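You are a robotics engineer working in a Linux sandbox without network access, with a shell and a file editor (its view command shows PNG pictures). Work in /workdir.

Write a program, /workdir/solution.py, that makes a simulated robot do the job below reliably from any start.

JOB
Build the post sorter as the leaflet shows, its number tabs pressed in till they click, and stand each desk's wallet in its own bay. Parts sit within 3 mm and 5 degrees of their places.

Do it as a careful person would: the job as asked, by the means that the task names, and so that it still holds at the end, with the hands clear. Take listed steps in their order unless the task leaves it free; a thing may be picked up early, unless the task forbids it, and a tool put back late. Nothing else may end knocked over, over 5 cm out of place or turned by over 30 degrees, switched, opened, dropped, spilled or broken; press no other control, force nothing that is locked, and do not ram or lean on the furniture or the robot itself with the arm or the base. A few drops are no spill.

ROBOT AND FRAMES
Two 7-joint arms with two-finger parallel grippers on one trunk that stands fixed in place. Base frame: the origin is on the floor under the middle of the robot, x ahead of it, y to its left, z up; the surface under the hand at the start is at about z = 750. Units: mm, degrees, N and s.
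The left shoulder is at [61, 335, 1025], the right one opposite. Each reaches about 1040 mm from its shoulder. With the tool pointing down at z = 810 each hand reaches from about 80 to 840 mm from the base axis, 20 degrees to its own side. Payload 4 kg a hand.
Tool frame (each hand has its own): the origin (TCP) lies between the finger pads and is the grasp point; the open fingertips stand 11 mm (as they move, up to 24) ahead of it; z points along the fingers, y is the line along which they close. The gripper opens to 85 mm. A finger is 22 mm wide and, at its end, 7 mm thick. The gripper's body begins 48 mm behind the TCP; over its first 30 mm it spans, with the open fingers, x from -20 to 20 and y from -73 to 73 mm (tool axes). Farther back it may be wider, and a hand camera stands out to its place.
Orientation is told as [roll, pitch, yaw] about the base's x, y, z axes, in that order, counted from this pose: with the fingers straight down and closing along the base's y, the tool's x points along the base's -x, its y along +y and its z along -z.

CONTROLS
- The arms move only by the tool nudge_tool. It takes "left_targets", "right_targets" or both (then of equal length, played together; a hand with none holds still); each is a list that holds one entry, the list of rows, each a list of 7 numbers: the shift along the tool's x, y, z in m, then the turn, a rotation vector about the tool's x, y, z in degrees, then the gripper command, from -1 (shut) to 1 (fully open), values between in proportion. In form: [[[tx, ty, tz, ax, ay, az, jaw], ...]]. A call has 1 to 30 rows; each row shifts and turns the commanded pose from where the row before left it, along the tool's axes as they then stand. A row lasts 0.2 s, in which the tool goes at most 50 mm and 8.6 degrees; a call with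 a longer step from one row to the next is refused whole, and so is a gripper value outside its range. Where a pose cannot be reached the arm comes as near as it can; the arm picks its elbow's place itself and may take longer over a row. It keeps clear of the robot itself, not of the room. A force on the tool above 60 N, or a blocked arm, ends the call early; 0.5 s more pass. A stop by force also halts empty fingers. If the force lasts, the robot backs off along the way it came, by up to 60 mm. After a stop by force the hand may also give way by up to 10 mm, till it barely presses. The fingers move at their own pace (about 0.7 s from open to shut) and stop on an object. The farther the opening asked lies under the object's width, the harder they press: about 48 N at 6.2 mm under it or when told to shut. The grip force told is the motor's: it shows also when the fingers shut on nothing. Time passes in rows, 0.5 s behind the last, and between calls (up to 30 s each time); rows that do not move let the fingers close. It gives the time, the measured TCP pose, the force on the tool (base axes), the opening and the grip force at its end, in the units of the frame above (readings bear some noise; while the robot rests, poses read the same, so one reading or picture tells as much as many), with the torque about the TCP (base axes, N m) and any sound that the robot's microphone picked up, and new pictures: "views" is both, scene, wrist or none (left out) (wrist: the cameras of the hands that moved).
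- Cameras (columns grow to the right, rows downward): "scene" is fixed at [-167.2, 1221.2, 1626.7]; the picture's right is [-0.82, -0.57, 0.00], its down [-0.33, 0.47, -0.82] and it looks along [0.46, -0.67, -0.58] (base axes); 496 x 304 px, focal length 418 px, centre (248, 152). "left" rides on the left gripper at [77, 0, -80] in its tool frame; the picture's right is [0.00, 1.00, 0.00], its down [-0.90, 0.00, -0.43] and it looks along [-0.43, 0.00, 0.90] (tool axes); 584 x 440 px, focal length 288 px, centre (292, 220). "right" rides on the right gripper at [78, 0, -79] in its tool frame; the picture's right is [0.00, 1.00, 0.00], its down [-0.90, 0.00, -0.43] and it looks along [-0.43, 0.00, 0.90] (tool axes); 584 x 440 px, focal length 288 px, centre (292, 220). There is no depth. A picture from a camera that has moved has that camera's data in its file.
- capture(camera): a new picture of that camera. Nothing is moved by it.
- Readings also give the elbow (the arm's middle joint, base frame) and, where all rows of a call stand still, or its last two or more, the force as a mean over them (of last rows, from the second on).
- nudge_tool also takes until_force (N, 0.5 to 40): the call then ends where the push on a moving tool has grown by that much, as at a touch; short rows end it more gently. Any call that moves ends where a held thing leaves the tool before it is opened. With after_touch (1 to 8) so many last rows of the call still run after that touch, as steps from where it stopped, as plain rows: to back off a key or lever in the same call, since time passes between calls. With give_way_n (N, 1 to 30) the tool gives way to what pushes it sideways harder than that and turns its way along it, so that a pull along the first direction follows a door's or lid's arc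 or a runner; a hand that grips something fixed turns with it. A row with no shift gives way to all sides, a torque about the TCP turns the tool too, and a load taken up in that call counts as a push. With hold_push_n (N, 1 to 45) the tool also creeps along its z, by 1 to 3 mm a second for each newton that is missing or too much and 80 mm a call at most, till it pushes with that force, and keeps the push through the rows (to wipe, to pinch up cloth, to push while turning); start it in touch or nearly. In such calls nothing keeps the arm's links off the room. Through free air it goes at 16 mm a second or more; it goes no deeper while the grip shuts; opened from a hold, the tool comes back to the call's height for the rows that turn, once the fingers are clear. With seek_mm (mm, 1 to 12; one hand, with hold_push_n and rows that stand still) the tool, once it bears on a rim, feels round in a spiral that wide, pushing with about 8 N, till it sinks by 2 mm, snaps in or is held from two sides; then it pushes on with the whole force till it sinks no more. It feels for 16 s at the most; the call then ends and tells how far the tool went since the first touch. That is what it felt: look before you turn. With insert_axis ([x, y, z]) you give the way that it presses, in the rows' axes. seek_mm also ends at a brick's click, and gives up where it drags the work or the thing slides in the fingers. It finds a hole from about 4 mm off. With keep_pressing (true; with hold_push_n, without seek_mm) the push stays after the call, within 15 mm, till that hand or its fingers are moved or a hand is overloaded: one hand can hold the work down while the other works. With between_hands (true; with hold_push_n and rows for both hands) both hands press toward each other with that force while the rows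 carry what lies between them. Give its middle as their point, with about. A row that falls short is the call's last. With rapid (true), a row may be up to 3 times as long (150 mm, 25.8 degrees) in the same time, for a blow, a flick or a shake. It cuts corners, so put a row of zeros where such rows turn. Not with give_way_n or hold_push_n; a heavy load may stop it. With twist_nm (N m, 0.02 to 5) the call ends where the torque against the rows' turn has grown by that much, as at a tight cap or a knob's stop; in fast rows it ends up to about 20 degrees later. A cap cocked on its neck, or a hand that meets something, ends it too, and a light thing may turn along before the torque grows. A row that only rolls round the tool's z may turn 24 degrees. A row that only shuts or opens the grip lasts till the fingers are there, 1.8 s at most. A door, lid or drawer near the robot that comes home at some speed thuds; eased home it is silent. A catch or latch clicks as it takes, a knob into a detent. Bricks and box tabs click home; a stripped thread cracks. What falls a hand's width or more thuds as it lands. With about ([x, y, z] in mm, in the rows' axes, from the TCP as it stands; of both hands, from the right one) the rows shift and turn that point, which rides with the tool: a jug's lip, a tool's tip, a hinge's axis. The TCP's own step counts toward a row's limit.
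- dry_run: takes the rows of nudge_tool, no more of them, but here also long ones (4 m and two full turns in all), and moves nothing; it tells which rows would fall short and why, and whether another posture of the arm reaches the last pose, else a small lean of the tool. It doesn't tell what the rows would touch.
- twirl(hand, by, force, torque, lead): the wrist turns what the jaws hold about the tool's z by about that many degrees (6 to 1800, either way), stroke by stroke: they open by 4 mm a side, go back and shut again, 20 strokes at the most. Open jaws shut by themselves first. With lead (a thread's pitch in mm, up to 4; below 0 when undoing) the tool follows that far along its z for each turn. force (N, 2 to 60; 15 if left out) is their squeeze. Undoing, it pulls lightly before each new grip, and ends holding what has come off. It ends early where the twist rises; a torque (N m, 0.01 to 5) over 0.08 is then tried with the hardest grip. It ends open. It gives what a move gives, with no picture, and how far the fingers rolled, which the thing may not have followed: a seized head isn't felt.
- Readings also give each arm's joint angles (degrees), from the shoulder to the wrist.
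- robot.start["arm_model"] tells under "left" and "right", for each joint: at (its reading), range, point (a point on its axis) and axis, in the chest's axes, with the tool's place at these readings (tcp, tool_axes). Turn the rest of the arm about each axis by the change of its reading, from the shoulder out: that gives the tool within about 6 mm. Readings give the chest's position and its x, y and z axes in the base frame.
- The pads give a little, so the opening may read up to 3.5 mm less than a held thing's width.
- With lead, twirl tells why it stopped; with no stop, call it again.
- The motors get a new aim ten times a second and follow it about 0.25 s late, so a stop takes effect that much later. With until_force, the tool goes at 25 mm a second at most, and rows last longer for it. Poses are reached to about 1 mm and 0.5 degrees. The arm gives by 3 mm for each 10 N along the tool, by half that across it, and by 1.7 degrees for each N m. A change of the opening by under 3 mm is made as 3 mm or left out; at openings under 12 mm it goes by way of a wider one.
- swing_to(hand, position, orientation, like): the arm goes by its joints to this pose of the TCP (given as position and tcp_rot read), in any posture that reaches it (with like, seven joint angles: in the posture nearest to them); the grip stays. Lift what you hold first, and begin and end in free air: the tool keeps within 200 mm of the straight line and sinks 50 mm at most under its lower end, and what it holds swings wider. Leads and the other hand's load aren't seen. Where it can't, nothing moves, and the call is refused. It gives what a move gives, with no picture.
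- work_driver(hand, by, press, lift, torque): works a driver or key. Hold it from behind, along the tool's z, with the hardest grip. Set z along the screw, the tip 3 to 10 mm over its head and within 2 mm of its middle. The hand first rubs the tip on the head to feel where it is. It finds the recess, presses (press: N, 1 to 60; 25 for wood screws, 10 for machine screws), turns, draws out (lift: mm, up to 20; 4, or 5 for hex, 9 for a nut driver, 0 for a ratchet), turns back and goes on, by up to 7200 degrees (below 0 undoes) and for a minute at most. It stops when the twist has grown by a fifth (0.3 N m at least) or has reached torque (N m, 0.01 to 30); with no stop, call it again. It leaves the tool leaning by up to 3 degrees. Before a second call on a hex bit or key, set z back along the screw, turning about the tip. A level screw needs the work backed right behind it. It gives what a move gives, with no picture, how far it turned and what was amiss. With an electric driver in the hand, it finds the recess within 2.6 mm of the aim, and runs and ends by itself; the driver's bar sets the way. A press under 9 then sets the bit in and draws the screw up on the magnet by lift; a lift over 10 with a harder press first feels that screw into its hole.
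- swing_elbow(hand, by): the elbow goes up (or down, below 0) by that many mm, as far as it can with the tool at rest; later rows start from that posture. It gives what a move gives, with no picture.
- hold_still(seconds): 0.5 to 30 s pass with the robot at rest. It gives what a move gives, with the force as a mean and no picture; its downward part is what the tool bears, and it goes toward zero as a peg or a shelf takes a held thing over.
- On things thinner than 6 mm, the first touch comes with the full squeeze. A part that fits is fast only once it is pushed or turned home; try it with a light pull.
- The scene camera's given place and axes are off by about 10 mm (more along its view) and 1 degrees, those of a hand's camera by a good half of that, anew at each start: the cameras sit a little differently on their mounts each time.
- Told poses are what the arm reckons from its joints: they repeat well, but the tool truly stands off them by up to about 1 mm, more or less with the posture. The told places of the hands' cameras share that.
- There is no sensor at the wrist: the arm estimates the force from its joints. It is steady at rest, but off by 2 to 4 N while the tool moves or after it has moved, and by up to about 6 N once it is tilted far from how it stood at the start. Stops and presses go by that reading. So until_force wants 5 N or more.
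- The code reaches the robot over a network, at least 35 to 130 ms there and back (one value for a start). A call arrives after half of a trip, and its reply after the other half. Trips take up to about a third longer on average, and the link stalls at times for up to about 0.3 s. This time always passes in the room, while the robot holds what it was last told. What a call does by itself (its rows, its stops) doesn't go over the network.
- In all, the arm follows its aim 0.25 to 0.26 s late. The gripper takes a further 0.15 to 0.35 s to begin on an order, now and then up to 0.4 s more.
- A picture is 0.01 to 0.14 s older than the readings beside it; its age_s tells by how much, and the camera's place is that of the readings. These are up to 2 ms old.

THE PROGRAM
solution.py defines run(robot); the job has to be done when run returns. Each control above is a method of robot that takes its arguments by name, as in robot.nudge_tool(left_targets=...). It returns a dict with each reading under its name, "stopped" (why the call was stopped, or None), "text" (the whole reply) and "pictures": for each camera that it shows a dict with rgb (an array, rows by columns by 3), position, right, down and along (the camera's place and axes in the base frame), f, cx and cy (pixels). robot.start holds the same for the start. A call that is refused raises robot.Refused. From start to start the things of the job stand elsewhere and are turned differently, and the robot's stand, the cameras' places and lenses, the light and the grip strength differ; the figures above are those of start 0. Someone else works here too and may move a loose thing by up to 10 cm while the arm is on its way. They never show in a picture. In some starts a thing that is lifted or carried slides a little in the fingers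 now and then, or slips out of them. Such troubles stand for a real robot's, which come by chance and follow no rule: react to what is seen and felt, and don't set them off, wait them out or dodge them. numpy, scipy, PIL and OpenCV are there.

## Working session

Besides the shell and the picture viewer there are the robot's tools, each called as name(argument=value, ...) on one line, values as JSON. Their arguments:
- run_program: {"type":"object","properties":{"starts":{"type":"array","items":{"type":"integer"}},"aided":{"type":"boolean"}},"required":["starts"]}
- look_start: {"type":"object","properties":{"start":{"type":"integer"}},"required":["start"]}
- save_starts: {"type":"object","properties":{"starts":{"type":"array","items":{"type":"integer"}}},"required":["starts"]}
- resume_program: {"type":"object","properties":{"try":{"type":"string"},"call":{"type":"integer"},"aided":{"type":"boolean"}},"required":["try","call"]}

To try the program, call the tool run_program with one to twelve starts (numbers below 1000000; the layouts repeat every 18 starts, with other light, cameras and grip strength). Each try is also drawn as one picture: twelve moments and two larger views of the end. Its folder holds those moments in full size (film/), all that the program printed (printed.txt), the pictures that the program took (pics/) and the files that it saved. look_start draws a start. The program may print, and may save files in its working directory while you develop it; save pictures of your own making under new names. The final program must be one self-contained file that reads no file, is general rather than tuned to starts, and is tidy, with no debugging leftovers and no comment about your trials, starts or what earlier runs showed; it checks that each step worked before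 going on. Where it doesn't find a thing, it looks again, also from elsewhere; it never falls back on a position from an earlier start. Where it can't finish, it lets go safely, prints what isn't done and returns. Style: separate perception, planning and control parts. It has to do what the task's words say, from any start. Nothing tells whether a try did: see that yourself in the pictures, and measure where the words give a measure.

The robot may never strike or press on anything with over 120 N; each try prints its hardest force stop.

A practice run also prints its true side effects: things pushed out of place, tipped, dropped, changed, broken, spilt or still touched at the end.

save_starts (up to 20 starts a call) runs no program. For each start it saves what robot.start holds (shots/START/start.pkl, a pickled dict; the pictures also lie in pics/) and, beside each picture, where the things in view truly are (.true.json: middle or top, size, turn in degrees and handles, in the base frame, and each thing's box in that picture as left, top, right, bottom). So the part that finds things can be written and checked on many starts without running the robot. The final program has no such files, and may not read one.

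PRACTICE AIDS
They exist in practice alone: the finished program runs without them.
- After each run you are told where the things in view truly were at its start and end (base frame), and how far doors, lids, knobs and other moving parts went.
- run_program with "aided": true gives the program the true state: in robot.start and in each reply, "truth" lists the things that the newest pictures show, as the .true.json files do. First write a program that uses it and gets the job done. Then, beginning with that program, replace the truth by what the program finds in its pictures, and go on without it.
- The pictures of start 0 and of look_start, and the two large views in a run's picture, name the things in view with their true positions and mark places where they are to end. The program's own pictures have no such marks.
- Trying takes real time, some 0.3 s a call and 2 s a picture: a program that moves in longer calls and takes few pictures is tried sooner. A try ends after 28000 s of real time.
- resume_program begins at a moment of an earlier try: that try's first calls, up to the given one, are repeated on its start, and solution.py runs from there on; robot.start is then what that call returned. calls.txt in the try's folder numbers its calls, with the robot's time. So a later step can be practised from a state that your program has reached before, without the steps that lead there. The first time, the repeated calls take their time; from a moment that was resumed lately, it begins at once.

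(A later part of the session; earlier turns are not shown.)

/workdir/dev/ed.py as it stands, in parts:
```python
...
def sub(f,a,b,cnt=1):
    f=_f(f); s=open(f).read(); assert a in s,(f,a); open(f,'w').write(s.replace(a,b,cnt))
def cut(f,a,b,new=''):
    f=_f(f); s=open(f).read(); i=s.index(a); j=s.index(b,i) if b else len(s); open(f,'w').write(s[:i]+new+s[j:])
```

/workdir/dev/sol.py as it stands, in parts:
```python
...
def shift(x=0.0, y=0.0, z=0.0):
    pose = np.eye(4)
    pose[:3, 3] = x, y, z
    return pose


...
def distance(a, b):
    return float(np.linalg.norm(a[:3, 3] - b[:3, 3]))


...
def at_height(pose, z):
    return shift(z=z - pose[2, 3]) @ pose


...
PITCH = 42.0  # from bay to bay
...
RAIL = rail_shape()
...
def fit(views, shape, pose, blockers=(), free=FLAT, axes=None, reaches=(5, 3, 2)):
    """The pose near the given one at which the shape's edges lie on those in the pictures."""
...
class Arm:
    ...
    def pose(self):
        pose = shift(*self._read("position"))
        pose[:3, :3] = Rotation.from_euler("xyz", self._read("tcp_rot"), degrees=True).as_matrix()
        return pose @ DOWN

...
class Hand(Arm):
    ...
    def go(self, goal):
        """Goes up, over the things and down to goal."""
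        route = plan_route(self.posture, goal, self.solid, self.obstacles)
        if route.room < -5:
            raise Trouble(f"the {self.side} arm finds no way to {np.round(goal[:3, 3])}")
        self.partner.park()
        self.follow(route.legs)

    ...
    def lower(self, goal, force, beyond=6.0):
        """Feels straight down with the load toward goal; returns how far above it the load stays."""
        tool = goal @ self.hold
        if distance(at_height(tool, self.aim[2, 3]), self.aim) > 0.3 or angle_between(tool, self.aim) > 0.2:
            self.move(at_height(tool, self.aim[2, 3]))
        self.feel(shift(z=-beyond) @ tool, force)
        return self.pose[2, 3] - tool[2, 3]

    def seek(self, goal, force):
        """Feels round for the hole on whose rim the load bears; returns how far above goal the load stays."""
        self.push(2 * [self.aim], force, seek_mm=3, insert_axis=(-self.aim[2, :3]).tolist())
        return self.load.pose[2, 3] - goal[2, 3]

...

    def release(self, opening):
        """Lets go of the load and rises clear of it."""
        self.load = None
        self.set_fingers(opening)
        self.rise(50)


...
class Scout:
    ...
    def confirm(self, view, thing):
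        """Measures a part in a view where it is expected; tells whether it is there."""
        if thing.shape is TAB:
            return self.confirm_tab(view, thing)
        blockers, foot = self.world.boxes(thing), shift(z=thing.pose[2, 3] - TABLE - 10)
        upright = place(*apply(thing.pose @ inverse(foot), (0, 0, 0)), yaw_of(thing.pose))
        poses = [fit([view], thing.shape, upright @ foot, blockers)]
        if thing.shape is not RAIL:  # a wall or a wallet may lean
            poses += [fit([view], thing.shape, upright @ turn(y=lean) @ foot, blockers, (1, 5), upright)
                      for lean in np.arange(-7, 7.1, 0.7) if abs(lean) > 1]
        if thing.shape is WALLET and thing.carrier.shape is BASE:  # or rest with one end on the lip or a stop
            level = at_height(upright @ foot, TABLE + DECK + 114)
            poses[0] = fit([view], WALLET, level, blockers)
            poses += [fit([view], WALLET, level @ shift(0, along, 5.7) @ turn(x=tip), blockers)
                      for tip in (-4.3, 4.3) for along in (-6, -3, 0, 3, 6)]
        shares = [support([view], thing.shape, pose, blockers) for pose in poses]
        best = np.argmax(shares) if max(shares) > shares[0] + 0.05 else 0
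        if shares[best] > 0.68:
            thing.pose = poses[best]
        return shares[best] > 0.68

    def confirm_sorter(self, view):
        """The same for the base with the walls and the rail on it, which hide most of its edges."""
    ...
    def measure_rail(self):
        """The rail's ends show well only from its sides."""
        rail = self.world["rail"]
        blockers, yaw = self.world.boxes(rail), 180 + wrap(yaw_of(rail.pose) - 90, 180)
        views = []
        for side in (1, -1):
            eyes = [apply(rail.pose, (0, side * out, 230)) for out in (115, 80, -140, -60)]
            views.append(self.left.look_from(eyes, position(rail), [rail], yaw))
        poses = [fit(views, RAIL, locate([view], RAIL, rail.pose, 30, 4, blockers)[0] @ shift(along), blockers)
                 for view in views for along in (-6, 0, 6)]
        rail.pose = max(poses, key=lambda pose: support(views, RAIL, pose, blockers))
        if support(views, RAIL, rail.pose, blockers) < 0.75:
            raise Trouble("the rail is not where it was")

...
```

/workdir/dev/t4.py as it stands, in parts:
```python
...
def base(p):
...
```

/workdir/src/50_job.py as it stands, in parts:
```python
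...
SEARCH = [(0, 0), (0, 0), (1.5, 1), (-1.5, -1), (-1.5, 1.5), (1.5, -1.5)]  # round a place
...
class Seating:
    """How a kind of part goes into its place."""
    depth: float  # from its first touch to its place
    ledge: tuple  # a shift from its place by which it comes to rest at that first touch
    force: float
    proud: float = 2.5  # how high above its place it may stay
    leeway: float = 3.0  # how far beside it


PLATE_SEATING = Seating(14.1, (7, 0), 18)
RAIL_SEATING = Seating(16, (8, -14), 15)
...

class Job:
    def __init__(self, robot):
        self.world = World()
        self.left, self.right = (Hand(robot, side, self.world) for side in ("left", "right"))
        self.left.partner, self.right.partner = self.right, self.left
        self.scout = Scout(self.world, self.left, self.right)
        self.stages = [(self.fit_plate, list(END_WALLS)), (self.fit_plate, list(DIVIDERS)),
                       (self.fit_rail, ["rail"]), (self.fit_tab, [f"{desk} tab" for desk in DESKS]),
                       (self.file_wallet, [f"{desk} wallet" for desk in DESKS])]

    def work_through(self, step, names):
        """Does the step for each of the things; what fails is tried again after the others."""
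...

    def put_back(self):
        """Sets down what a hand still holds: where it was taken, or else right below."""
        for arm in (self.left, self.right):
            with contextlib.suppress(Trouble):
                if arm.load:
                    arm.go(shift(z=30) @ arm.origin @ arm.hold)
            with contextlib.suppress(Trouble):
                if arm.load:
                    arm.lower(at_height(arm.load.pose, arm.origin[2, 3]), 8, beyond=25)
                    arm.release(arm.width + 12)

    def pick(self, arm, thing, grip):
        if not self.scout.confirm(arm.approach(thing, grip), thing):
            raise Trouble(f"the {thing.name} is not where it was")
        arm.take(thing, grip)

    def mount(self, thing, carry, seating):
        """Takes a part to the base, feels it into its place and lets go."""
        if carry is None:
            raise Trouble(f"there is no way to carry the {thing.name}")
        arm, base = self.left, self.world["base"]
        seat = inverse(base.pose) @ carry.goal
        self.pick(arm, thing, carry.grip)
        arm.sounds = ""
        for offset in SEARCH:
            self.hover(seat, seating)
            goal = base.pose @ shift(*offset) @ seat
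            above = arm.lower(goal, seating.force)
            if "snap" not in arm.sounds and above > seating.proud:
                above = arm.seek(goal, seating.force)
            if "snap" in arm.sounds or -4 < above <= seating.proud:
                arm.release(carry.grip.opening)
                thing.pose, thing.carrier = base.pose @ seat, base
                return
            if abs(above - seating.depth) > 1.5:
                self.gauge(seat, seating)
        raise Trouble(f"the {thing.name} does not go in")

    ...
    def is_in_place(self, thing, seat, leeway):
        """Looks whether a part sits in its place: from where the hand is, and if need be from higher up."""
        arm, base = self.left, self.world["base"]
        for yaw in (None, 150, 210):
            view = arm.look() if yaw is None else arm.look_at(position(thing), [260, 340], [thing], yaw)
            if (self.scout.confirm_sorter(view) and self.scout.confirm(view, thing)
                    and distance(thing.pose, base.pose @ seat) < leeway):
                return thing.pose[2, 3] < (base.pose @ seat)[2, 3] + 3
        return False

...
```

```bash
cd /workdir && cat src/22_tabs.py src/32_planning.py
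```

```text
# ======================================================================================
# Perception: colours, and tabs matched to their outlines
# ======================================================================================

PAINTS = {"red": (4, 0.66), "orange": (23, 0.75), "yellow": (44, 0.74), "green": (127, 0.41),
          "blue": (217, 0.6), "purple": (274, 0.45), "navy": (237, 0.42), "wood": (32, 0.45),
          "grey": (0, 0.0)}  # hue and saturation, where the base counts as grey

# The turns with which a tab can rest: flat on any side, or propped up on the edge of something.
LYING, UPRIGHT = turn(x=90), np.eye(4)
RESTS = [LYING, UPRIGHT, turn(y=90), turn(x=180)]
PROPPED = [turn(*tip) @ LYING for angle in (-45, -20, 20, 45) for tip in ((angle, 0), (0, angle))]


def paint_distances(rgb, grey, sheen=0.0):
    """How far the colours in an array lie from each of the paints, which sheen may pale by that share."""
    hsv = cv2.cvtColor(np.float32((rgb + 1) / grey).reshape(1, -1, 3), cv2.COLOR_RGB2HSV)
    tints = (hsv[..., 1] * np.exp(1j * np.radians(hsv[..., 0]))).reshape(rgb.shape[:-1])
    distances = {}
    for name, (hue, saturation) in PAINTS.items():
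        turned = tints * np.exp(-1j * np.radians(hue))
        palest = saturation * (1 - sheen * (0.3 if name in ("orange", "yellow", "wood") else 1))
        distances[name] = np.abs(turned - np.clip(turned.real, palest, saturation))
    return distances


def top_paint(view, pose):
    """How far the colour of a plate's or wallet's top edge lies from each of the paints."""
    return paint_distances(view.colour_at(apply(pose, [(0, y, 0) for y in range(-30, 71, 10)])), view.grey)


def paint_map(view, name):
    """How surely each pixel shows that paint, from 0 to 1; print on it counts as paint."""
    distances = paint_distances(view.rgb, view.grey, sheen=0.3)
    lead = np.min([d for other, d in distances.items() if other not in (name, "navy")], axis=0) - distances[name]
    sure = np.clip(0.5 + lead / 0.25, 0, 1) * np.clip(view.rgb.max(2) / (0.1 * view.grey.mean()) - 1, 0, 1)
    solid = ndimage.binary_fill_holes(ndimage.binary_closing(sure > 0.35, iterations=2))
    return np.maximum(sure, ndimage.binary_erosion(solid))


def covered(view, pixels, boxes):
    """At which pixels one of the boxes shows."""
    ends, hit = view.on_level(pixels, TABLE - 50), np.zeros(len(pixels), bool)
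    for box in boxes:
        hit[~hit] = box.hides(view.eye, ends[~hit])
    return hit


def coloured_patches(view, paint, blockers):
    """The middle pixels of the patches of paint that are about as large as a tab."""
    rows, columns = np.nonzero(paint > 0.5)
    free = ~covered(view, np.c_[columns, rows], [*view.fingers, *(box.grown(3) for box in blockers)])
    mask = np.zeros(paint.shape, np.uint8)
    mask[rows[free], columns[free]] = 1
    _, _, stats, middles = cv2.connectedComponentsWithStats(ndimage.binary_opening(mask).astype(np.uint8))
    depths = (view.on_level(middles, TABLE + 15) - view.eye) @ view.camera[:3, 2]
    areas = stats[:, cv2.CC_STAT_AREA] * (depths / view.focal) ** 2
    return middles[1:][(areas[1:] > 150) & (areas[1:] < 2200)]


class Patch:
    """The part of a paint map round a point, to which a tab's outline can be matched."""

    def __init__(self, view, paint, point, world, sunk=False):
        self.view, self.world = view, world
        self.others = [box for thing in world.things.values() if thing.shape is not TAB for box in thing.boxes]
        self.boxes = TAB.boxes[:1] if sunk else TAB.boxes  # in a hole only the head shows
        radius = 34 * view.focal / np.linalg.norm(point - view.eye)
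        steps = np.arange(-int(radius), radius, 1 + radius // 45)
        offsets = np.stack(np.meshgrid(steps, steps), -1).reshape(-1, 2)
        pixels = np.round(view.project(point)) + offsets[np.hypot(*offsets.T) < radius]
        pixels = pixels[view.in_frame(pixels, 0)]
        self.pixels = pixels[~covered(view, pixels, [*view.fingers, *hiders(world)])]
        self.paint = paint[self.pixels[:, 1].astype(int), self.pixels[:, 0].astype(int)]

    def outline(self, pose):
        """How much of each pixel a tab with that pose would cover."""
        outside = []
        for box in self.boxes:
            corners = self.view.project(apply(pose @ box.pose, box.half * CORNERS))
            hull = corners[cv2.convexHull(corners.astype(np.float32), returnPoints=False)[:, 0]]
            sides = np.roll(hull, -1, axis=0) - hull
            normals = sides[:, ::-1] * (1, -1) / (np.linalg.norm(sides, axis=1, keepdims=True) + 1e-9)
            outside.append((self.pixels @ normals.T - (hull * normals).sum(1)).max(1))
        return 0.5 - 0.5 * np.tanh(np.min(outside, axis=0) + 0.2)

    def overlap(self, pose):
        outline = self.outline(pose)
        return np.minimum(outline, self.paint).sum() / max(np.maximum(outline, self.paint).sum(), 50)

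    def match(self, pose, free=FLAT):
        """The tab's pose near the given one that fits paint and edges best, and how well, from 0 to 1."""
        posed = variations(pose, free)

        def errors(values):
            return np.r_[self.outline(posed(values)) - self.paint, 0.02 * values]

        pose = posed(least_squares(errors, np.zeros(len(free)), max_nfev=20, ftol=1e-4).x)
        pose = fit([self.view], TAB, pose, self.others, free, reaches=(3, 2))
        return pose, (self.overlap(pose) + support([self.view], TAB, pose, self.others)) / 2

    def guesses(self, rest, floor):
        """Poses with all yaws for a tab that rests with that turn at the height floor, the likeliest first."""
        middle = np.average(self.pixels, axis=0, weights=self.paint + 1e-9)
        poses = [resting(turn(z=yaw) @ rest, floor) for yaw in range(0, 360, 15)]
        for pose in poses:
            pose[:3, 3] = self.view.on_level(middle, pose[2, 3])
            drawn = np.average(self.pixels, axis=0, weights=self.outline(pose) + 1e-9)
            pose[:3, 3] = self.view.on_level(2 * middle - drawn, pose[2, 3])
        return sorted(poses, key=self.overlap, reverse=True)

    def flat_matches(self, floor):
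        for rest in RESTS:
            for guess in self.guesses(rest, floor)[:3 if rest is LYING else 1]:
                pose, score = self.match(guess)
                is_rare = rest is not LYING and rest is not UPRIGHT
                yield pose, score - 0.05 * is_rare - 0.2 * (floor != floor_under(pose[:3, 3], self.world))

    def propped_matches(self, floor):
        for rest in PROPPED:
            pose, _ = self.match(self.guesses(rest, floor)[0], free=(0, 1, 3, 4, 5))
            pose, score = self.match(resting(pose, floor))
            upper = [point for point in apply(pose, TAB.points) if point[2] > floor + 5]
            if np.abs(pose[2, :3]).max() < 0.975 and min(box.gap_to(upper).min() for box in self.others) < 4:
                yield pose, score - 0.06


def floor_under(point, world):
    """The height of what a tab would rest on there."""
    tops = [TABLE + top for name, top in (("stand", STAND_TOP), ("base", DECK))
            if world[name].boxes[0].gap_to([*point[:2], TABLE + 5]) < 0]
    return max([TABLE, *tops])


def is_over_desk(point, world):
    return apply(inverse(world["desk"].pose), point)[0] > -5


def hiders(world):
    """The boxes of the things that may hide a tab or bear its colours."""
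    return [box for thing in world.things.values() if thing.shape not in (TAB, STAND, BASE)
            for box in thing.boxes]


def spot_tab(view, desk, world):
    """The best match for a desk's tab anywhere in a view: its pose, and how good it is."""
    paint, matches = paint_map(view, desk), [(None, 0.0)]
    holes = [world["stand"].pose @ shift(x, y, STAND_TOP + 10.5) for x, y in STAND_HOLES]
    holes.append(world["base"].pose @ SOCKETS[desk])
    for pixel in coloured_patches(view, paint, hiders(world))[:3]:
        point = view.on_level(pixel, TABLE + 15)
        if not is_over_desk(point, world):
            continue
        for hole in holes:
            if np.linalg.norm(view.on_level(pixel, hole[2, 3])[:2] - hole[:2, 3]) < 10:
                pose, score = Patch(view, paint, point, world, sunk=True).match(hole)
                matches.append((pose, score + (0.03 if distance(pose, hole) < 2.5 else -0.2)))
        patch, floors = Patch(view, paint, point, world), {floor_under(point + 15 * way, world) for way in CORNERS}
        matches += [match for floor in floors for match in patch.flat_matches(floor)]
        if 0.4 < max(score for _, score in matches) < 0.88:
            matches += [match for floor in floors for match in patch.propped_matches(floor)]
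    return max(matches, key=lambda match: match[1])
# ======================================================================================
# Planning: clearance, routes and grips
# ======================================================================================

FURNITURE = [Box.spanning((0, 1300), (-1000, 1400), (TABLE - 100, TABLE)),
             Box.spanning((-300, 40), (-500, 500), (TABLE, 1500)),  # the robot's mast and shoulders
             Box.spanning((-30, 130), (265, 405), (TABLE, 1100)),
             Box.spanning((-30, 130), (-405, -265), (TABLE, 1100))]
CROSSING_HEIGHTS = (812, 830, 850, 870, 900, 930, 990, 1050)


@functools.cache
def hand(width):
    """The hand's boxes, the bulky ones with some room to spare."""
    return fingers(width) + [box.grown(4) for box in PALM]


class Obstacles:
    def __init__(self, boxes):
        self.poses = np.array([box.pose for box in boxes + FURNITURE])
        self.halves = np.array([box.half for box in boxes + FURNITURE])

    def clearance(self, boxes, path):
        """The least gap, up to 30 mm, that the boxes leave when carried along the path."""
        poses = (np.array(path)[:, None] @ np.array([box.pose for box in boxes])).reshape(-1, 4, 4)
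        halves = np.tile([box.half for box in boxes], (len(path), 1))
        middles = np.einsum("nmi,mij->nmj", poses[:, None, :3, 3] - self.poses[:, :3, 3], self.poses[:, :3, :3])
        apart = np.linalg.norm(np.maximum(np.abs(middles) - self.halves, 0), axis=2)
        i, j = np.nonzero(apart < np.linalg.norm(halves, axis=1)[:, None] + 30)
        if not len(i):
            return 30.0
        # Separating axes, in each obstacle's frame: both boxes' own and their cross products.
        own = np.einsum("nij,nik->njk", poses[i, :3, :3], self.poses[j, :3, :3])
        fixed = np.broadcast_to(np.eye(3), own.shape)
        axes = np.concatenate([fixed, own, np.cross(fixed[:, :, None], own[:, None]).reshape(-1, 9, 3)], 1)
        lengths = np.linalg.norm(axes, axis=2)
        gaps = (np.abs(np.einsum("nak,nk->na", axes, middles[i, j]))
                - np.einsum("nak,nk->na", np.abs(axes), self.halves[j])
                - np.einsum("naj,nj->na", np.abs(np.einsum("nak,njk->naj", axes, own)), halves[i]))
        gaps = np.where(lengths > 0.05, gaps / np.maximum(lengths, 0.05), -np.inf)
        return min(float(gaps.max(1).min()), 30.0)


def shaft(pose, height=140):
    """Poses straight above one, as the hand passes them on its way down."""
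    return [shift(z=z) @ pose for z in range(0, height, 10)]


@dataclass
class Route:
    legs: list  # paths: up, across, down
    end: Posture
    room: float  # the joints' least room to their limits


def plan_route(start, goal, solid, obstacles, lowest=0):
    """The lowest way up, across and down on which solid passes over the obstacles."""
    kinematics, tool = start.kinematics, start.tool
    for height in (h for h in CROSSING_HEIGHTS if h >= lowest):
        first, second = (kinematics.leaned(at_height(pose, max(height, pose[2, 3]))) for pose in (tool, goal))
        if obstacles.clearance(solid, [first, second]) < 14:
            continue
        up, down = (kinematics.path(a, b) if distance(a, b) > 0.5 else []
                    for a, b in ((tool, first), (second, goal)))
        raised, room_up = kinematics.follow(start.joints, up[1::2] + up[-1:])
        laps, over, room = kinematics.best_laps(raised, first, second)
        if obstacles.clearance(solid, kinematics.path(first, second, laps, mm=14, degrees=6)) >= 14:
            end, room_down = kinematics.follow(over, down[1::2] + down[-1:])
            return Route([up, kinematics.path(first, second, laps), down], Posture(kinematics, end, goal),
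                         min(room_up, room, room_down))
    return Route([], start, -np.inf)


def plan_way_in(start, load, solid, obstacles, desk):
    """Paths that lift a load just over the stand's height and take it away from the desk's front edge."""
    lifted = shift(z=STAND_TOP + 8) @ start.tool
    for inward in np.array([100, 80, 60]) - (inverse(desk.pose) @ load.pose)[0, 3]:
        goal = shift(*inward * desk.pose[:3, 0]) @ lifted
        if (inward > 15 and obstacles.clearance(solid, line(lifted, goal, mm=8)) > 3
                and start.kinematics.follow(start.joints, line(lifted, goal))[1] > 5):
            return [line(start.tool, lifted), line(lifted, goal)]
    return []


@dataclass
class Grip:
    tool: np.ndarray  # in the thing's frame
    width: float  # of the thing between the fingers
    opening: float  # of the fingers as they come and leave
    cost: float = 0.0
    squeeze: float = 8.0  # how much less than its width the fingers are told


@dataclass
class Carry:
    """A way to take a thing and to set it down."""
    grip: Grip
    goal: np.ndarray  # the thing, set down
    cost: float


def strain(gap, room=np.inf):
    """The cost of a tight gap and of joints near their limits."""
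    return np.inf if gap <= 0 or room < 2 else 8 * max(2.5 - gap, 0) + max(14 - room, 0)


def best_carry(start, thing, grips, goals, obstacles, will_do=lambda goal: True):
    """The cheapest way to take a thing by one of the grips to one of the goals; or None."""
    def gap_at(pose, grip):
        if not start.kinematics.within_reach(pose):
            return 0
        gap = obstacles.clearance(hand(grip.opening), [pose])
        return gap if gap <= 0 else min(obstacles.clearance(hand(grip.opening), shaft(pose)),
                                        obstacles.clearance(hand(grip.width), [pose]))

    best = Carry(None, None, np.inf)
    goals = sorted(goals, key=lambda goal: angle_between(thing.pose, goal))
    for grip in sorted(grips, key=lambda grip: grip.cost):
        def is_better(gap, room=np.inf):
            return grip.cost + strain(gap, room) < best.cost - 1

        taking = thing.pose @ grip.tool
        ends = [goal for goal in goals if is_level_grip(goal @ grip.tool)]
        if not (ends and is_better(np.inf) and is_better(gap := gap_at(taking, grip))):
            continue
        there = plan_route(start, taking, hand(grip.opening), obstacles)
        solid = hand(grip.width) + moved(thing.shape.boxes, inverse(grip.tool))
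        for goal in ends:
            if is_better(gap, there.room) and is_better(gap_there := gap_at(goal @ grip.tool, grip)):
                room = min(there.room, plan_route(there.end, goal @ grip.tool, solid, obstacles).room)
                if is_better(min(gap, gap_there), room) and will_do(goal):
                    best = Carry(grip, goal, grip.cost + strain(min(gap, gap_there), room))
    return best if best.grip else None


def is_level_grip(tool):
    """Whether the fingers come from above and close along a level line."""
    return tool[2, 2] < -0.55 and abs(tool[2, 1]) < 0.1


def grip_pose(tip, closing, tilt, width):
    """The tool with its fingertips' middle at tip, closing along a level direction, tilted about it."""
    yaw = np.degrees(np.arctan2(closing[1], closing[0])) - 90
    return place(*tip, yaw) @ DOWN @ turn(y=tilt) @ shift(z=-fingertip(width))


def plate_grips(plate):
    width = 2 * plate.shape.boxes[0].half[0]
    return [Grip(grip_pose((0, y, -34 + abs(tilt) / 4), (way, 0), tilt, width), width, width + 16,
                 cost + abs(y) / 4 + abs(tilt) / 2)
            for way, cost in ((1, 0), (-1, 8))  # the camera sees more of the plate from over its high end
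            for y in (0, -25, 25) for tilt in (0, -12, 12, -24, 24)]


def rail_grips():
    return [Grip(grip_pose((x, 0, -18), (0, way), 0, 12), 12, 28, abs(x) / 10)
            for x in (-21, 21, -63, 63) for way in (-1, 1)]


def wallet_grips():
    return [Grip(grip_pose((0, y, 9 * abs(np.sin(np.radians(tilt))) - depth), (way, 0), tilt, 14), 14, 26,
                 abs(tilt) / 4 + abs(y) / 6 + cost, squeeze=4)
            for way in (-1, 1) for tilt in (0, -15, 15, -28, 28, -40, 40) for y in (0, -35, 35)
            for depth, cost in ((23, 0), (16.5, 4))]


def face_grips():
    """Grips from straight above on an upright tab's faces, as the narrow gaps between the sockets ask."""
    return [Grip(grip_pose((0, 0, -depth), (0, way), 0, 14), 14, 14 + spare, (3 - depth) + (12 - spare))
            for way in (-1, 1) for depth in (3, 0, -3) for spare in (12, 8)]


def is_upright(tab_pose):
    return tab_pose[2, 2] > 0.95


def tab_grips(pose):
    """Grips on a resting tab from all round: on its sides, or at a cost on its corners."""
    corners = tab_corners(pose)
    floor, top = corners[:, 2].min(), corners[:, 2].max()
    side = pose[:2, np.abs(pose[2, :2]).argmin()]
    grips = []
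    for skew in range(0, 360, 15):
        frame = turn(z=np.degrees(np.arctan2(side[1], side[0])) + skew)
        along, across = apply(inverse(frame), corners)[:, :2].T
        ends = along < along.min() + 0.5, along > along.max() - 0.5
        width, middles = np.ptp(along), [across[end].mean() for end in ends]
        if abs(middles[0] - middles[1]) > 14:
            continue
        middle = apply(frame, ((along.min() + along.max()) / 2, np.mean(middles), 0))[:2]
        for tilt, raised in itertools.product((0, -12, 12, -24, 24, -35, 35, -45, 45, -55, 55), (0, 4)):
            heading = grip_pose((0, 0, 0), frame[:2, 0], tilt, width)[:2, 2]
            z = max(floor + 3 + 11 * abs(np.sin(np.radians(tilt))), top - 16.5) + raised
            tool = inverse(pose) @ grip_pose((*(middle + 9 * heading), z), frame[:2, 0], tilt, width)
            cost = 2 * raised + (0 if skew % 180 == 0 else 4 if skew % 90 == 0 else 12)
            grips += [Grip(tool, width, width + spare, cost + 12 - spare) for spare in (12, 7)]
    return grips


def touches(tab):
    """Poses in which the shut fingertips bear on top of a tab, each with a cost."""
    middle = np.r_[tab.pose[:2, 3], tab_corners(tab.pose)[:, 2].max()]
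    tips = np.array([(x, y, fingertip(0)) for x in (-11, 11) for y in (-6.5, 6.5)])
    for yaw, roll, tilt in itertools.product(range(0, 360, 15), range(-36, 37, 9), (0, -4, 4, -10, 10, -22, 22)):
        turned = turn(z=yaw) @ DOWN @ turn(roll, tilt)
        corners = apply(turned, tips)
        lowest = corners[corners[:, 2] < corners[:, 2].min() + 0.3].mean(0)
        for aside in (0, -6, 6):
            yield shift(*middle - lowest) @ turned @ shift(aside), (abs(roll) + abs(tilt) + abs(aside)) / 3


def plan_drag(start, tab, world):
    """A way to slide a cornered tab under the fingertips to where it can be gripped.

    Returns the tool's pose on the tab and the shift, or None.
    """
    obstacles, desk = Obstacles(world.boxes(tab)), world["desk"].pose
    grips = [grip for grip in tab_grips(tab.pose) if grip.cost == 0 and (tab.pose @ grip.tool)[2, 2] < -0.95]

    def strides(heading, count):
        return [shift(*apply(turn(z=heading), (12 * k, 0, 0))) for k in range(count + 1)]

    @functools.cache
    def strides_to_room(heading):
        """How many strides that way bring the tab into the open; 0 where something is in its way."""
        least = min(obstacles.clearance(TAB.boxes, [shift(z=5) @ tab.pose]), 3) - 0.2
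        for count, stride in enumerate(strides(heading, 22)):
            pose = stride @ tab.pose
            if (obstacles.clearance(TAB.boxes, [shift(z=5) @ pose]) < least
                    or apply(inverse(desk), pose[:3, 3])[0] < 40):
                break
            if count > 1 and any(start.kinematics.within_reach(pose @ grip.tool) and
                                 obstacles.clearance(hand(grip.opening + 10), [pose @ grip.tool]) > 4
                                 for grip in grips):
                return count
        return 0

    options = []
    for tool, cost in touches(tab):
        if start.kinematics.within_reach(tool) and obstacles.clearance(hand(0), [tool]) > 0:
            for heading in filter(strides_to_room, range(0, 360, 10)):
                way = strides(heading, strides_to_room(heading))
                gap = obstacles.clearance(hand(0), [stride @ tool for stride in way[::2] + way[-1:]])
                if gap > 0 and start.kinematics.within_reach(way[-1] @ tool):
                    options.append((cost + 3 * max(6 - gap, 0) + len(way) / 4, tool, way[-1]))
    for _, tool, way in sorted(options, key=lambda option: option[0])[:60]:
        if obstacles.clearance(hand(0), shaft(tool) + shaft(way @ tool)) > 0:
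            there = plan_route(start, tool, hand(0), obstacles)
            if min(there.room, start.kinematics.follow(there.end.joints, line(tool, way @ tool))[1]) > 5:
                return tool, way
    return None


def both_ways(goal):
    return [goal, goal @ turn(z=180)]


def places_on_stand(world, tab, rest):
    """Free places on the stand's top for a tab that rests with that turn."""
    others = Obstacles(world.boxes(tab, world["stand"]))
    poses = [resting(world["stand"].pose @ place(x, 0, 0, yaw) @ rest, TABLE + STAND_TOP)
             for x in (-33, 33) for yaw in range(0, 360, 30)]
    return [pose for pose in poses if others.clearance(TAB.boxes, [pose]) > 5]


def viewing_pose(eye, target, yaw):
    """The tool's pose with its camera at eye, so that target shows clear of the fingers."""
    lean = np.eye(4)
    lean[:3, :3] = Rotation.align_vectors([np.subtract(target, eye)], [(0, 0, -1)])[0].as_matrix()
    return shift(*eye) @ lean @ turn(z=yaw) @ DOWN @ turn(y=12) @ shift(-77, 0, 80)


def eyes_above(shoulder, target, heights):
    """Places for the camera over a point, the most direct first."""
    inward = (shoulder - target) * (1, 1, 0)
    inward /= np.linalg.norm(inward)
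    return [target + height * (back * inward + (0, 0, 1))
            for height in heights for back in (0, 0.2, -0.2, 0.45, 0.8)]


def plan_view(start, solid, target, eyes, yaw, blockers, obstacles):
    """A route to a pose from which the camera sees target, from the first of the eyes that will do."""
    rim = target + 20 * CORNERS * (1, 1, 0)
    for hidden, eye in itertools.product((0, 0.6, 1), eyes):
        if np.any([box.hides(eye, rim) for box in blockers + FURNITURE], axis=0).mean() > hidden:
            continue
        for step in (0, 45, -45, 90, -90, 135, -135, 180):
            pose = viewing_pose(eye, target, yaw + step)
            if start.kinematics.within_reach(pose) and obstacles.clearance(solid, shaft(pose)) > 12:
                route = plan_route(start, pose, solid, obstacles)
                if route.room > 8:
                    return route
    return None
```

```bash
cd /workdir && cat src/30_kinematics.py; cat dev/fake.py; cat ed.py
```

```text
# ======================================================================================
# Planning: the arm's joints and the tool's paths
# ======================================================================================

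REACH = 720.0  # from the shoulder to the wrist, with the elbow still a little bent
PARKED = np.array([-44, 18, 0, 75, 0, 87, 0])  # joint angles: high up, at the arm's own side


def line(start, goal, laps=0, mm=40.0, degrees=8.0):
    """Poses along the straight way, the yaw going round by so many extra laps."""
    yaws = [yaw_of(pose @ DOWN) for pose in (start, goal)]
    leans = [step_of(turn(z=-yaw) @ pose @ DOWN)[3:] for yaw, pose in zip(yaws, (start, goal))]
    swing = wrap(yaws[1] - yaws[0]) + 360 * laps
    turning = abs(swing) + np.linalg.norm(leans[1] - leans[0])
    count = int(np.ceil(max(distance(start, goal) / mm, turning / degrees, 1e-6)))
    shares = np.arange(1, count + 1) / count
    if count > 3:  # start and end gently
        speeds = np.r_[0.35, 0.7, np.ones(count - 2), 0.7, 0.35]
        shares = np.cumsum(speeds) / speeds.sum()
    return [place(*(start[:3, 3] + s * (goal[:3, 3] - start[:3, 3])), yaws[0] + s * swing)
            @ turn(*(leans[0] + s * (leans[1] - leans[0]))) @ DOWN for s in shares]


class Kinematics:
    """Foretells how the joints will move along a path of the tool."""

    def __init__(self, start, side):
        model = start["arm_model"][side]
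        chest = shift(*start["chest position"])
        self.rest = np.array(model["at"], float)
        self.limits = np.array(model["range"], float)
        self.limits[:4] = (-125, 125), (-40, 110), (-120, 120), (15, self.limits[3, 1])  # elbow up and bent
        self.limits[5, 0] = 5  # the wrist bent too
        self.points = apply(chest, model["point"])
        self.axes = np.array(model["axis"], float)
        self.tool = chest @ shift(*model["tcp"])
        self.tool[:3, :3] = Rotation.from_matrix(np.array(model["tool_axes"]).T).as_matrix()
        self.shoulder = self.points[1]
        self.wrist = apply(inverse(self.tool), self.points[5])

    def within_reach(self, pose):
        return 245 < np.linalg.norm(apply(pose, self.wrist) - self.shoulder) < REACH

    def leaned(self, pose):
        """The pose, leaned toward the shoulder as far as the arm's length asks."""
        for _ in range(4):
            tip, wrist = pose[:3, 3], apply(pose, self.wrist)
            span = np.linalg.norm(wrist - self.shoulder)
            if span < REACH + 0.1:
                break
            axis = np.cross(wrist - tip, self.shoulder - wrist) / span
            pose = shift(*tip) @ turn(*np.degrees((span - REACH) * axis / (axis @ axis))) @ shift(*-tip) @ pose
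        return pose

    def path(self, start, goal, laps=0, mm=40.0, degrees=8.0):
        """The straight way to goal, on which the tool leans where it would be out of reach."""
        poses = [start]
        for pose in map(self.leaned, line(start, goal, laps, mm, degrees)):
            is_steep = np.trace(poses[-1][:3, :3].T @ pose[:3, :3]) < 1 + 2 * np.cos(np.radians(8.4))
            poses += line(poses[-1], pose) if is_steep else [pose]
        return poses[1:]

    def forward(self, joints):
        """The tool's pose and its Jacobian (m and rad per rad)."""
        pose, points, axes = np.eye(4), [], []
        for point, axis, angle in zip(self.points, self.axes, joints - self.rest):
            points.append(apply(pose, point))
            axes.append(pose[:3, :3] @ axis)
            hinge = turn(*(axis * angle))
            hinge[:3, 3] = point - hinge[:3, :3] @ point
            pose = pose @ hinge
        pose = pose @ self.tool
        levers = (pose[:3, 3] - np.array(points)) / 1000
        return pose, np.c_[np.cross(axes, levers), axes].T

    def spare(self, joints):
        """How far each joint is from its limits, in degrees; the last needs only half the room."""
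        return np.minimum(joints - self.limits[:, 0], self.limits[:, 1] - joints) * (1, 1, 1, 1, 1, 1, 2)

    def follow(self, joints, path):
        """The joints at the path's end, and the least room to a limit that they approach on the way."""
        joints, room, at_first = np.array(joints, float), np.inf, self.spare(joints)
        for goal in path:
            for _ in range(8):
                pose, jacobian = self.forward(joints)
                spin = cv2.Rodrigues(goal[:3, :3] @ pose[:3, :3].T)[0].ravel()
                miss = np.r_[(goal[:3, 3] - pose[:3, 3]) / 1000, spin]
                if np.abs(miss).max() < 0.002:
                    break
                damped = jacobian @ jacobian.T + 1e-4 * np.eye(6)
                joints += np.degrees(jacobian.T @ np.linalg.solve(damped, miss))
            else:
                return joints, -np.inf
            spare = self.spare(joints)
            room = np.min(spare, initial=room, where=spare < at_first - 1)
        return joints, room

    def parked(self):
        return Posture(self, PARKED, self.forward(PARKED)[0])

    def best_laps(self, joints, start, goal):
        """The way round to goal that leaves the joints the most room: laps, end joints, room."""
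        best = None
        for laps in (0, -1, 1):
            path = self.path(start, goal, laps)
            if laps and len(path) > 56:
                continue
            end, room = self.follow(joints, path[1::2] + path[-1:])
            worth = min(room, 15) - 2 * abs(laps)
            if best is None or worth > best[0]:
                best = worth, laps, end, room
            if worth >= 13:
                break
        return best[1:]


@dataclass
class Posture:
    kinematics: Kinematics
    joints: np.ndarray
    tool: np.ndarray
from t import *
import sol
WS=pickle.load(open('/workdir/data/worlds.pkl','rb'))
class Fake:
    class Refused(Exception): pass
    def __init__(s,S):
        s.start=pickle.load(open(f'/workdir/shots/{S}/start.pkl','rb')); s.r={k:v for k,v in s.start.items() if k!='pictures'}; s.r['text']=''; s.r['heard']='snap'; s.t=0; s.swings=0; s.worst=99
        s.K={h:Kinematics(s.start,h) for h in('left','right')}; s.P={h:shift(*s.start[h+'_position'])@DOWN for h in s.K}; s.j={h:np.array(s.start[h+'_joint angles']) for h in s.K}
    def out(s,h):
        s.r.update({h+'_position':s.P[h][:3,3],h+'_tcp_rot':Rotation.from_matrix((s.P[h]@DOWN)[:3,:3]).as_euler('xyz',degrees=True),h+'_joint angles':s.j[h],'stopped':None}); return dict(s.r)
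    def nudge_tool(s,left_targets=None,right_targets=None,**k):
        h='left' if left_targets else 'right'; rows=(left_targets or right_targets)[0]; s.t+=.2*len(rows)+.6
        for r in rows:
            assert np.linalg.norm(r[:3])<=.05 and np.linalg.norm(r[3:6])<=8.6,r
            if not ('until_force' in k and s.job.hands[h].load and s.P[h][2,3]<s.floor): s.P[h]=s.P[h]@nudge(np.r_[np.array(r[:3])*1000,r[3:6]])
            s.j[h],room=s.K[h].follow(s.j[h],[s.P[h]]); lim=np.array(s.start['arm_model'][h]['range'])
            m=min((s.j[h]-lim[:,0]).min(),(lim[:,1]-s.j[h]).min()) if room>-1e9 else -99; s.where=(h,s.P[h][:3,3].round(),s.j[h].round()) if m<s.worst else s.where; s.worst=min(s.worst,m)
        w=(rows[-1][6]+1)*42.5; old=s.r[h+'_width']
        if s.closing: s.r[h+'_width'],s.r[h+'_finger_force']=s.closing,40; s.closing=None; s.t+=1
        elif w>old+1 or s.r[h+'_finger_force']<8: s.r[h+'_width'],s.r[h+'_finger_force']=w,0
        return s.out(h)
    closing=None; floor=0; where=None
    def swing_to(s,hand,position,orientation,like):
        s.t+=np.abs(s.j[hand]-like).max()/50+1; s.swings+=1; s.j[hand]=np.array(like,float); s.P[hand]=s.K[hand].forward(s.j[hand])[0]; return s.out(hand)
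    def capture(s,camera): return {'pictures':{camera:None}}
class V:
    def __init__(s,p,tool,*a): s.tool=tool
    def shows(s,p): return np.ones(len(p))
    def colour_at(s,p): return np.ones(3)
def simulate(S,jit=0,verbose=False):
    rb=Fake(S); T={k:t.pose.copy() for k,t in WS[S].things.items()}
    if S==12: T['blue tab']=T['stand']@shift(*min(STAND_HOLES,key=lambda h:distance(T['stand']@shift(*h,23),T['blue tab'])),23.5)
    if S==6: T['blue tab']=place(*T['blue tab'][:2,3],757,20)@turn(x=90)
    if jit:
        rng=np.random.default_rng(jit)
        for d in DESKS:
            if not is_upright(T[d+' tab']):
                for _ in range(200):
                    p=place(*(T[d+' tab'][:2,3]+rng.uniform(-40,40,2)),757,rng.uniform(0,360))@turn(x=90)
                    others=[b for k,t in WS[S].things.items() if k!=d+' tab' for b in moved(t.shape.boxes,T[k])]
                    if Obstacles(others).clearance(TAB.boxes,[shift(z=3)@p])>1.5 and (apply(inverse(T['desk']),p[:3,3])[:2]>22).all(): T[d+' tab']=p; break
    job=Job(rb); rb.job=job; job.hands={'left':job.left,'right':job.right}; sc=job.scout; log=[]
    sol.View=V; sol.calibrate=lambda v,b:v; sol.top_paint=lambda v,p:{**{d:distance(p,T[d+' wallet']) for d in DESKS},'navy':min(distance(p,T[f'plate {k}']) for k in(1,4))}
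    cur=[None]; f0=sc.find
    def find(name,*a,**k): cur[0]={'rack of walls':'plate rack','rack of wallets':'wallet rack',"desk's corner":'desk'}.get(name,name); return f0(name,*a,**k)
    sc.find=find; sol.discover=lambda *a:[T[cur[0]]]; sol.locate=lambda v,s,g,*a:(g,1.); sol.fit=lambda v,s,p,*a:p; sol.support=lambda *a:1.
    sol.spot_tab=lambda v,d,w:(w[d+' tab'].pose if d+' tab' in w.things else T[d+' tab'],1.); sc.confirm=sc.confirm_sorter=lambda *a:True; sc.measure_rail0=sc.measure_rail
    def mr():
        p=job.world['rail'].pose; sc.measure_rail0(); job.world['rail'].pose=p
    sc.measure_rail=mr
    def tilt(p): return round(float(np.degrees(np.arccos(-p[2,2]))))
    for arm in job.hands.values():
        def wrap_take(arm=arm,f=arm.take,g=arm.set_fingers,lo=arm.lower):
            def take(th,c):
                ob=Obstacles(job.world.boxes(th)); gap=min(ob.clearance(hand(c.opening),shaft(p@c.tool)) for p in(th.pose,arm.last.goal))
                log.append(f"{th.name[:3]}{'R' if arm.side=='right' else ''}{'L' if th.shape is TAB and not is_upright(arm.last.goal) else ''}"+(f't{tilt(th.pose@c.tool)}' if tilt(th.pose@c.tool) else '')+(f'(g{gap:.1f})' if gap<2.5 else '')+(f'[c{c.cost:.0f}]' if c.cost>7.5 else ''))
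                def grip(w): rb.closing=c.width; g(w)
                arm.set_fingers=grip; f(th,c); arm.set_fingers=g
            def lower(goal,*a,**k): rb.floor=(goal@arm.hold)[2,3]+1; return lo(goal,*a,**k)
            def choose(*a,c=arm.choose): arm.last=c(*a); return arm.last
            def drag(th,tool,way): log.append(f'{th.name[:3]}DRAG{arm.side[0]}{np.linalg.norm(way[:3,3]):.0f}'); arm.move(tool); arm.move(way@tool); th.pose=way@th.pose; arm.rise(50)
            arm.drag=drag; arm.choose=choose; arm.take=take; arm.lower=lower
        wrap_take()
    t0=time.time(); sol.print=lambda *a:log.append('!!'+str(a[0])) if not str(a[0]).startswith('  ') else None
    try:
        sc.survey(); ts=rb.t
        for step,names in job.stages: job.work_through(step,names); log.append('|')
        job.left.park()
    except Trouble as e: log.append(f'STOP {e} {job.left.aim[:3].round(1).tolist()} {job.left.joints.round()}')
    return f"{S:2}/{jit} t={rb.t:.0f} cpu={time.time()-t0:.0f} swings={rb.swings} worst={rb.worst:.0f} {rb.where if rb.worst<3 else ''}"+' '.join(log).replace('div ','').replace('lef rig | | ','')
if __name__=='__main__':
    from multiprocessing import Pool
    jit=int(sys.argv[1])
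    def one(S):
        try: return simulate(S,jit)
        except Exception: import traceback; return traceback.format_exc()
    for s in Pool(2).imap(one,list(map(int,sys.argv[2:])) or range(18)): print(s,flush=True)
import glob
def _f(f): return '/workdir/'+f if '.' in f else glob.glob(f'/workdir/src/{f}*')[0]
def sub(f,a,b,cnt=1):
    f=_f(f); s=open(f).read(); assert a in s,(f,a); open(f,'w').write(s.replace(a,b,cnt))
def cut(f,a,b,new=''):
    f=_f(f); s=open(f).read(); i=s.index(a); j=s.index(b,i) if b else len(s); open(f,'w').write(s[:i]+new+s[j:])
```

```bash
cd /workdir && cat > /tmp/e1.py <<'E'
from ed import *
# --- seating
sub('50','''    ledge: tuple  # a shift from its place by which it comes to rest at that first touch
    force: float
''','''    rim: float  # stopped higher above its place than this, it is surely not in
    ledge: tuple  # a shift from its place by which it comes to rest at that first touch
    force: float
''')
cut('50','PLATE_SEATING =','\n\n\nclass Job','''PLATE_SEATING = Seating(14.1, 11, (7, 0), 18)
RAIL_SEATING = Seating(16, 6, (8, -14), 15)
TAB_SEATING = Seating(10, 7, (0, -6), 15, proud=5.5)  # it stays on its catch until it is pressed
WALLET_SEATING = Seating(95.2, 22, (PITCH / 2, 0), 7, proud=22, leeway=16)''')
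sub('50','''        for offset in SEARCH:
''','''        for attempt, offset in enumerate(SEARCH):
''')
sub('50','''above > seating.proud:
                above = arm.seek''','''above > (seating.proud if attempt else seating.rim):
                above = arm.seek''')
# --- put back
cut('50','    def put_back(self):','    def pick(self','''    def put_back(self):
        """Sets down what a hand still holds: where it was taken, or else right below."""
        for arm in (self.left, self.right):
            with contextlib.suppress(Trouble):
                if arm.load:
                    arm.go(shift(z=45) @ arm.origin @ arm.hold)
                    arm.set_down(arm.origin)
            with contextlib.suppress(Trouble):
                if arm.load:
                    arm.set_down(at_height(arm.load.pose, arm.origin[2, 3]))

''')
sub('40','''    def release(self, opening):''','''    def set_down(self, goal):
        """From above goal: lowers the load till it rests, and lets go."""
        load = self.load
        if self.lower(goal, 12, beyond=25) > 11 and load.carrier:
            self.seek(goal, 12)
        self.release(self.width + 12)
        load.pose = goal

    def release(self, opening):''')
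# --- in place
sub('50','''            if (self.scout.confirm_sorter(view) and self.scout.confirm(view, thing)
                    and distance(thing.pose, base.pose @ seat) < leeway):
                return thing.pose[2, 3] < (base.pose @ seat)[2, 3] + 3
''','''            thing.pose = base.pose @ seat
            if (self.scout.confirm_sorter(view) and self.scout.confirm(view, thing)
                    and distance(thing.pose, base.pose @ seat) < leeway):
                return thing.pose[2, 3] < (base.pose @ seat)[2, 3] + 3
''')
sub('45','''        poses = [fit([view], thing.shape, upright @ foot, blockers)]
        if thing.shape is not RAIL:  # a wall or a wallet may lean
            poses += [''','''        if thing.shape is RAIL:  # from above its ends are too faint to go by
            poses = [fit([view], RAIL, upright @ foot, blockers, (1, 5), upright)]
        else:  # a wall or a wallet may lean
            poses = [fit([view], thing.shape, upright @ foot, blockers)]
            poses += [''')
sub('45','''rail.pose, blockers) < 0.75''','''rail.pose, blockers) < 0.6''')
E
python3 /tmp/e1.py 2>&1 | tail -3; cp /tmp/e1.py /workdir/e1.py; python3 e1.py 2>&1 | tail -3; rm e1.py; grep -n "rim" src/50_job.py | head
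```

```text
    f=_f(f); s=open(f).read(); assert a in s,(f,a); open(f,'w').write(s.replace(a,b,cnt))
                                      ^^^^^^
AssertionError: ('/workdir/src/50_job.py', '        for offset in SEARCH:\n')
13:    rim: float  # stopped higher above its place than this, it is surely not in
14:    rim: float  # stopped higher above its place than this, it is surely not in
80:            if "snap" not in arm.sounds and above > (seating.proud if attempt else seating.rim):
```

```bash
cd /workdir && sed -i '14d' src/50_job.py && sed -n 1,62p src/50_job.py && grep -n "set_down" -A8 src/40_control.py | head -20
```

```text
# ======================================================================================
# The job
# ======================================================================================

ROUNDS = 3  # how often the things left over from a step are gone through
SEARCH = [(0, 0), (0, 0), (1.5, 1), (-1.5, -1), (-1.5, 1.5), (1.5, -1.5)]  # round a place


@dataclass
class Seating:
    """How a kind of part goes into its place."""
    depth: float  # from its first touch to its place
    rim: float  # stopped higher above its place than this, it is surely not in
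    ledge: tuple  # a shift from its place by which it comes to rest at that first touch
    force: float
    proud: float = 2.5  # how high above its place it may stay
    leeway: float = 3.0  # how far beside it


PLATE_SEATING = Seating(14.1, 11, (7, 0), 18)
RAIL_SEATING = Seating(16, 6, (8, -14), 15)
TAB_SEATING = Seating(10, 7, (0, -6), 15, proud=5.5)  # it stays on its catch until it is pressed
WALLET_SEATING = Seating(95.2, 22, (PITCH / 2, 0), 7, proud=22, leeway=16)


class Job:
    def __init__(self, robot):
        self.world = World()
        self.left, self.right = (Hand(robot, side, self.world) for side in ("left", "right"))
        self.left.partner, self.right.partner = self.right, self.left
        self.scout = Scout(self.world, self.left, self.right)
        self.stages = [(self.fit_plate, list(END_WALLS)), (self.fit_plate, list(DIVIDERS)),
                       (self.fit_rail, ["rail"]), (self.fit_tab, [f"{desk} tab" for desk in DESKS]),
                       (self.file_wallet, [f"{desk} wallet" for desk in DESKS])]

    def work_through(self, step, names):
        """Does the step for each of the things; what fails is tried again after the others."""
        tried = set()
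        for name in [name for _ in range(ROUNDS) for name in names for _ in range(2)]:
            if name in names:
                try:
                    step(self.world[name], name in tried)
                    names.remove(name)
                except Trouble as trouble:
                    print(f"{name}: {trouble}")
                    tried.add(name)
                    self.put_back()
        if names:
            raise Trouble(f"no try did for: {', '.join(names)}")

    def put_back(self):
        """Sets down what a hand still holds: where it was taken, or else right below."""
        for arm in (self.left, self.right):
            with contextlib.suppress(Trouble):
                if arm.load:
                    arm.go(shift(z=45) @ arm.origin @ arm.hold)
                    arm.set_down(arm.origin)
            with contextlib.suppress(Trouble):
                if arm.load:
                    arm.set_down(at_height(arm.load.pose, arm.origin[2, 3]))

    def pick(self, arm, thing, grip):
302:    def set_down(self, goal):
303-        """From above goal: lowers the load till it rests, and lets go."""
304-        load = self.load
305-        if self.lower(goal, 12, beyond=25) > 11 and load.carrier:
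306-            self.seek(goal, 12)
307-        self.release(self.width + 12)
308-        load.pose = goal
309-
310-    def release(self, opening):
```

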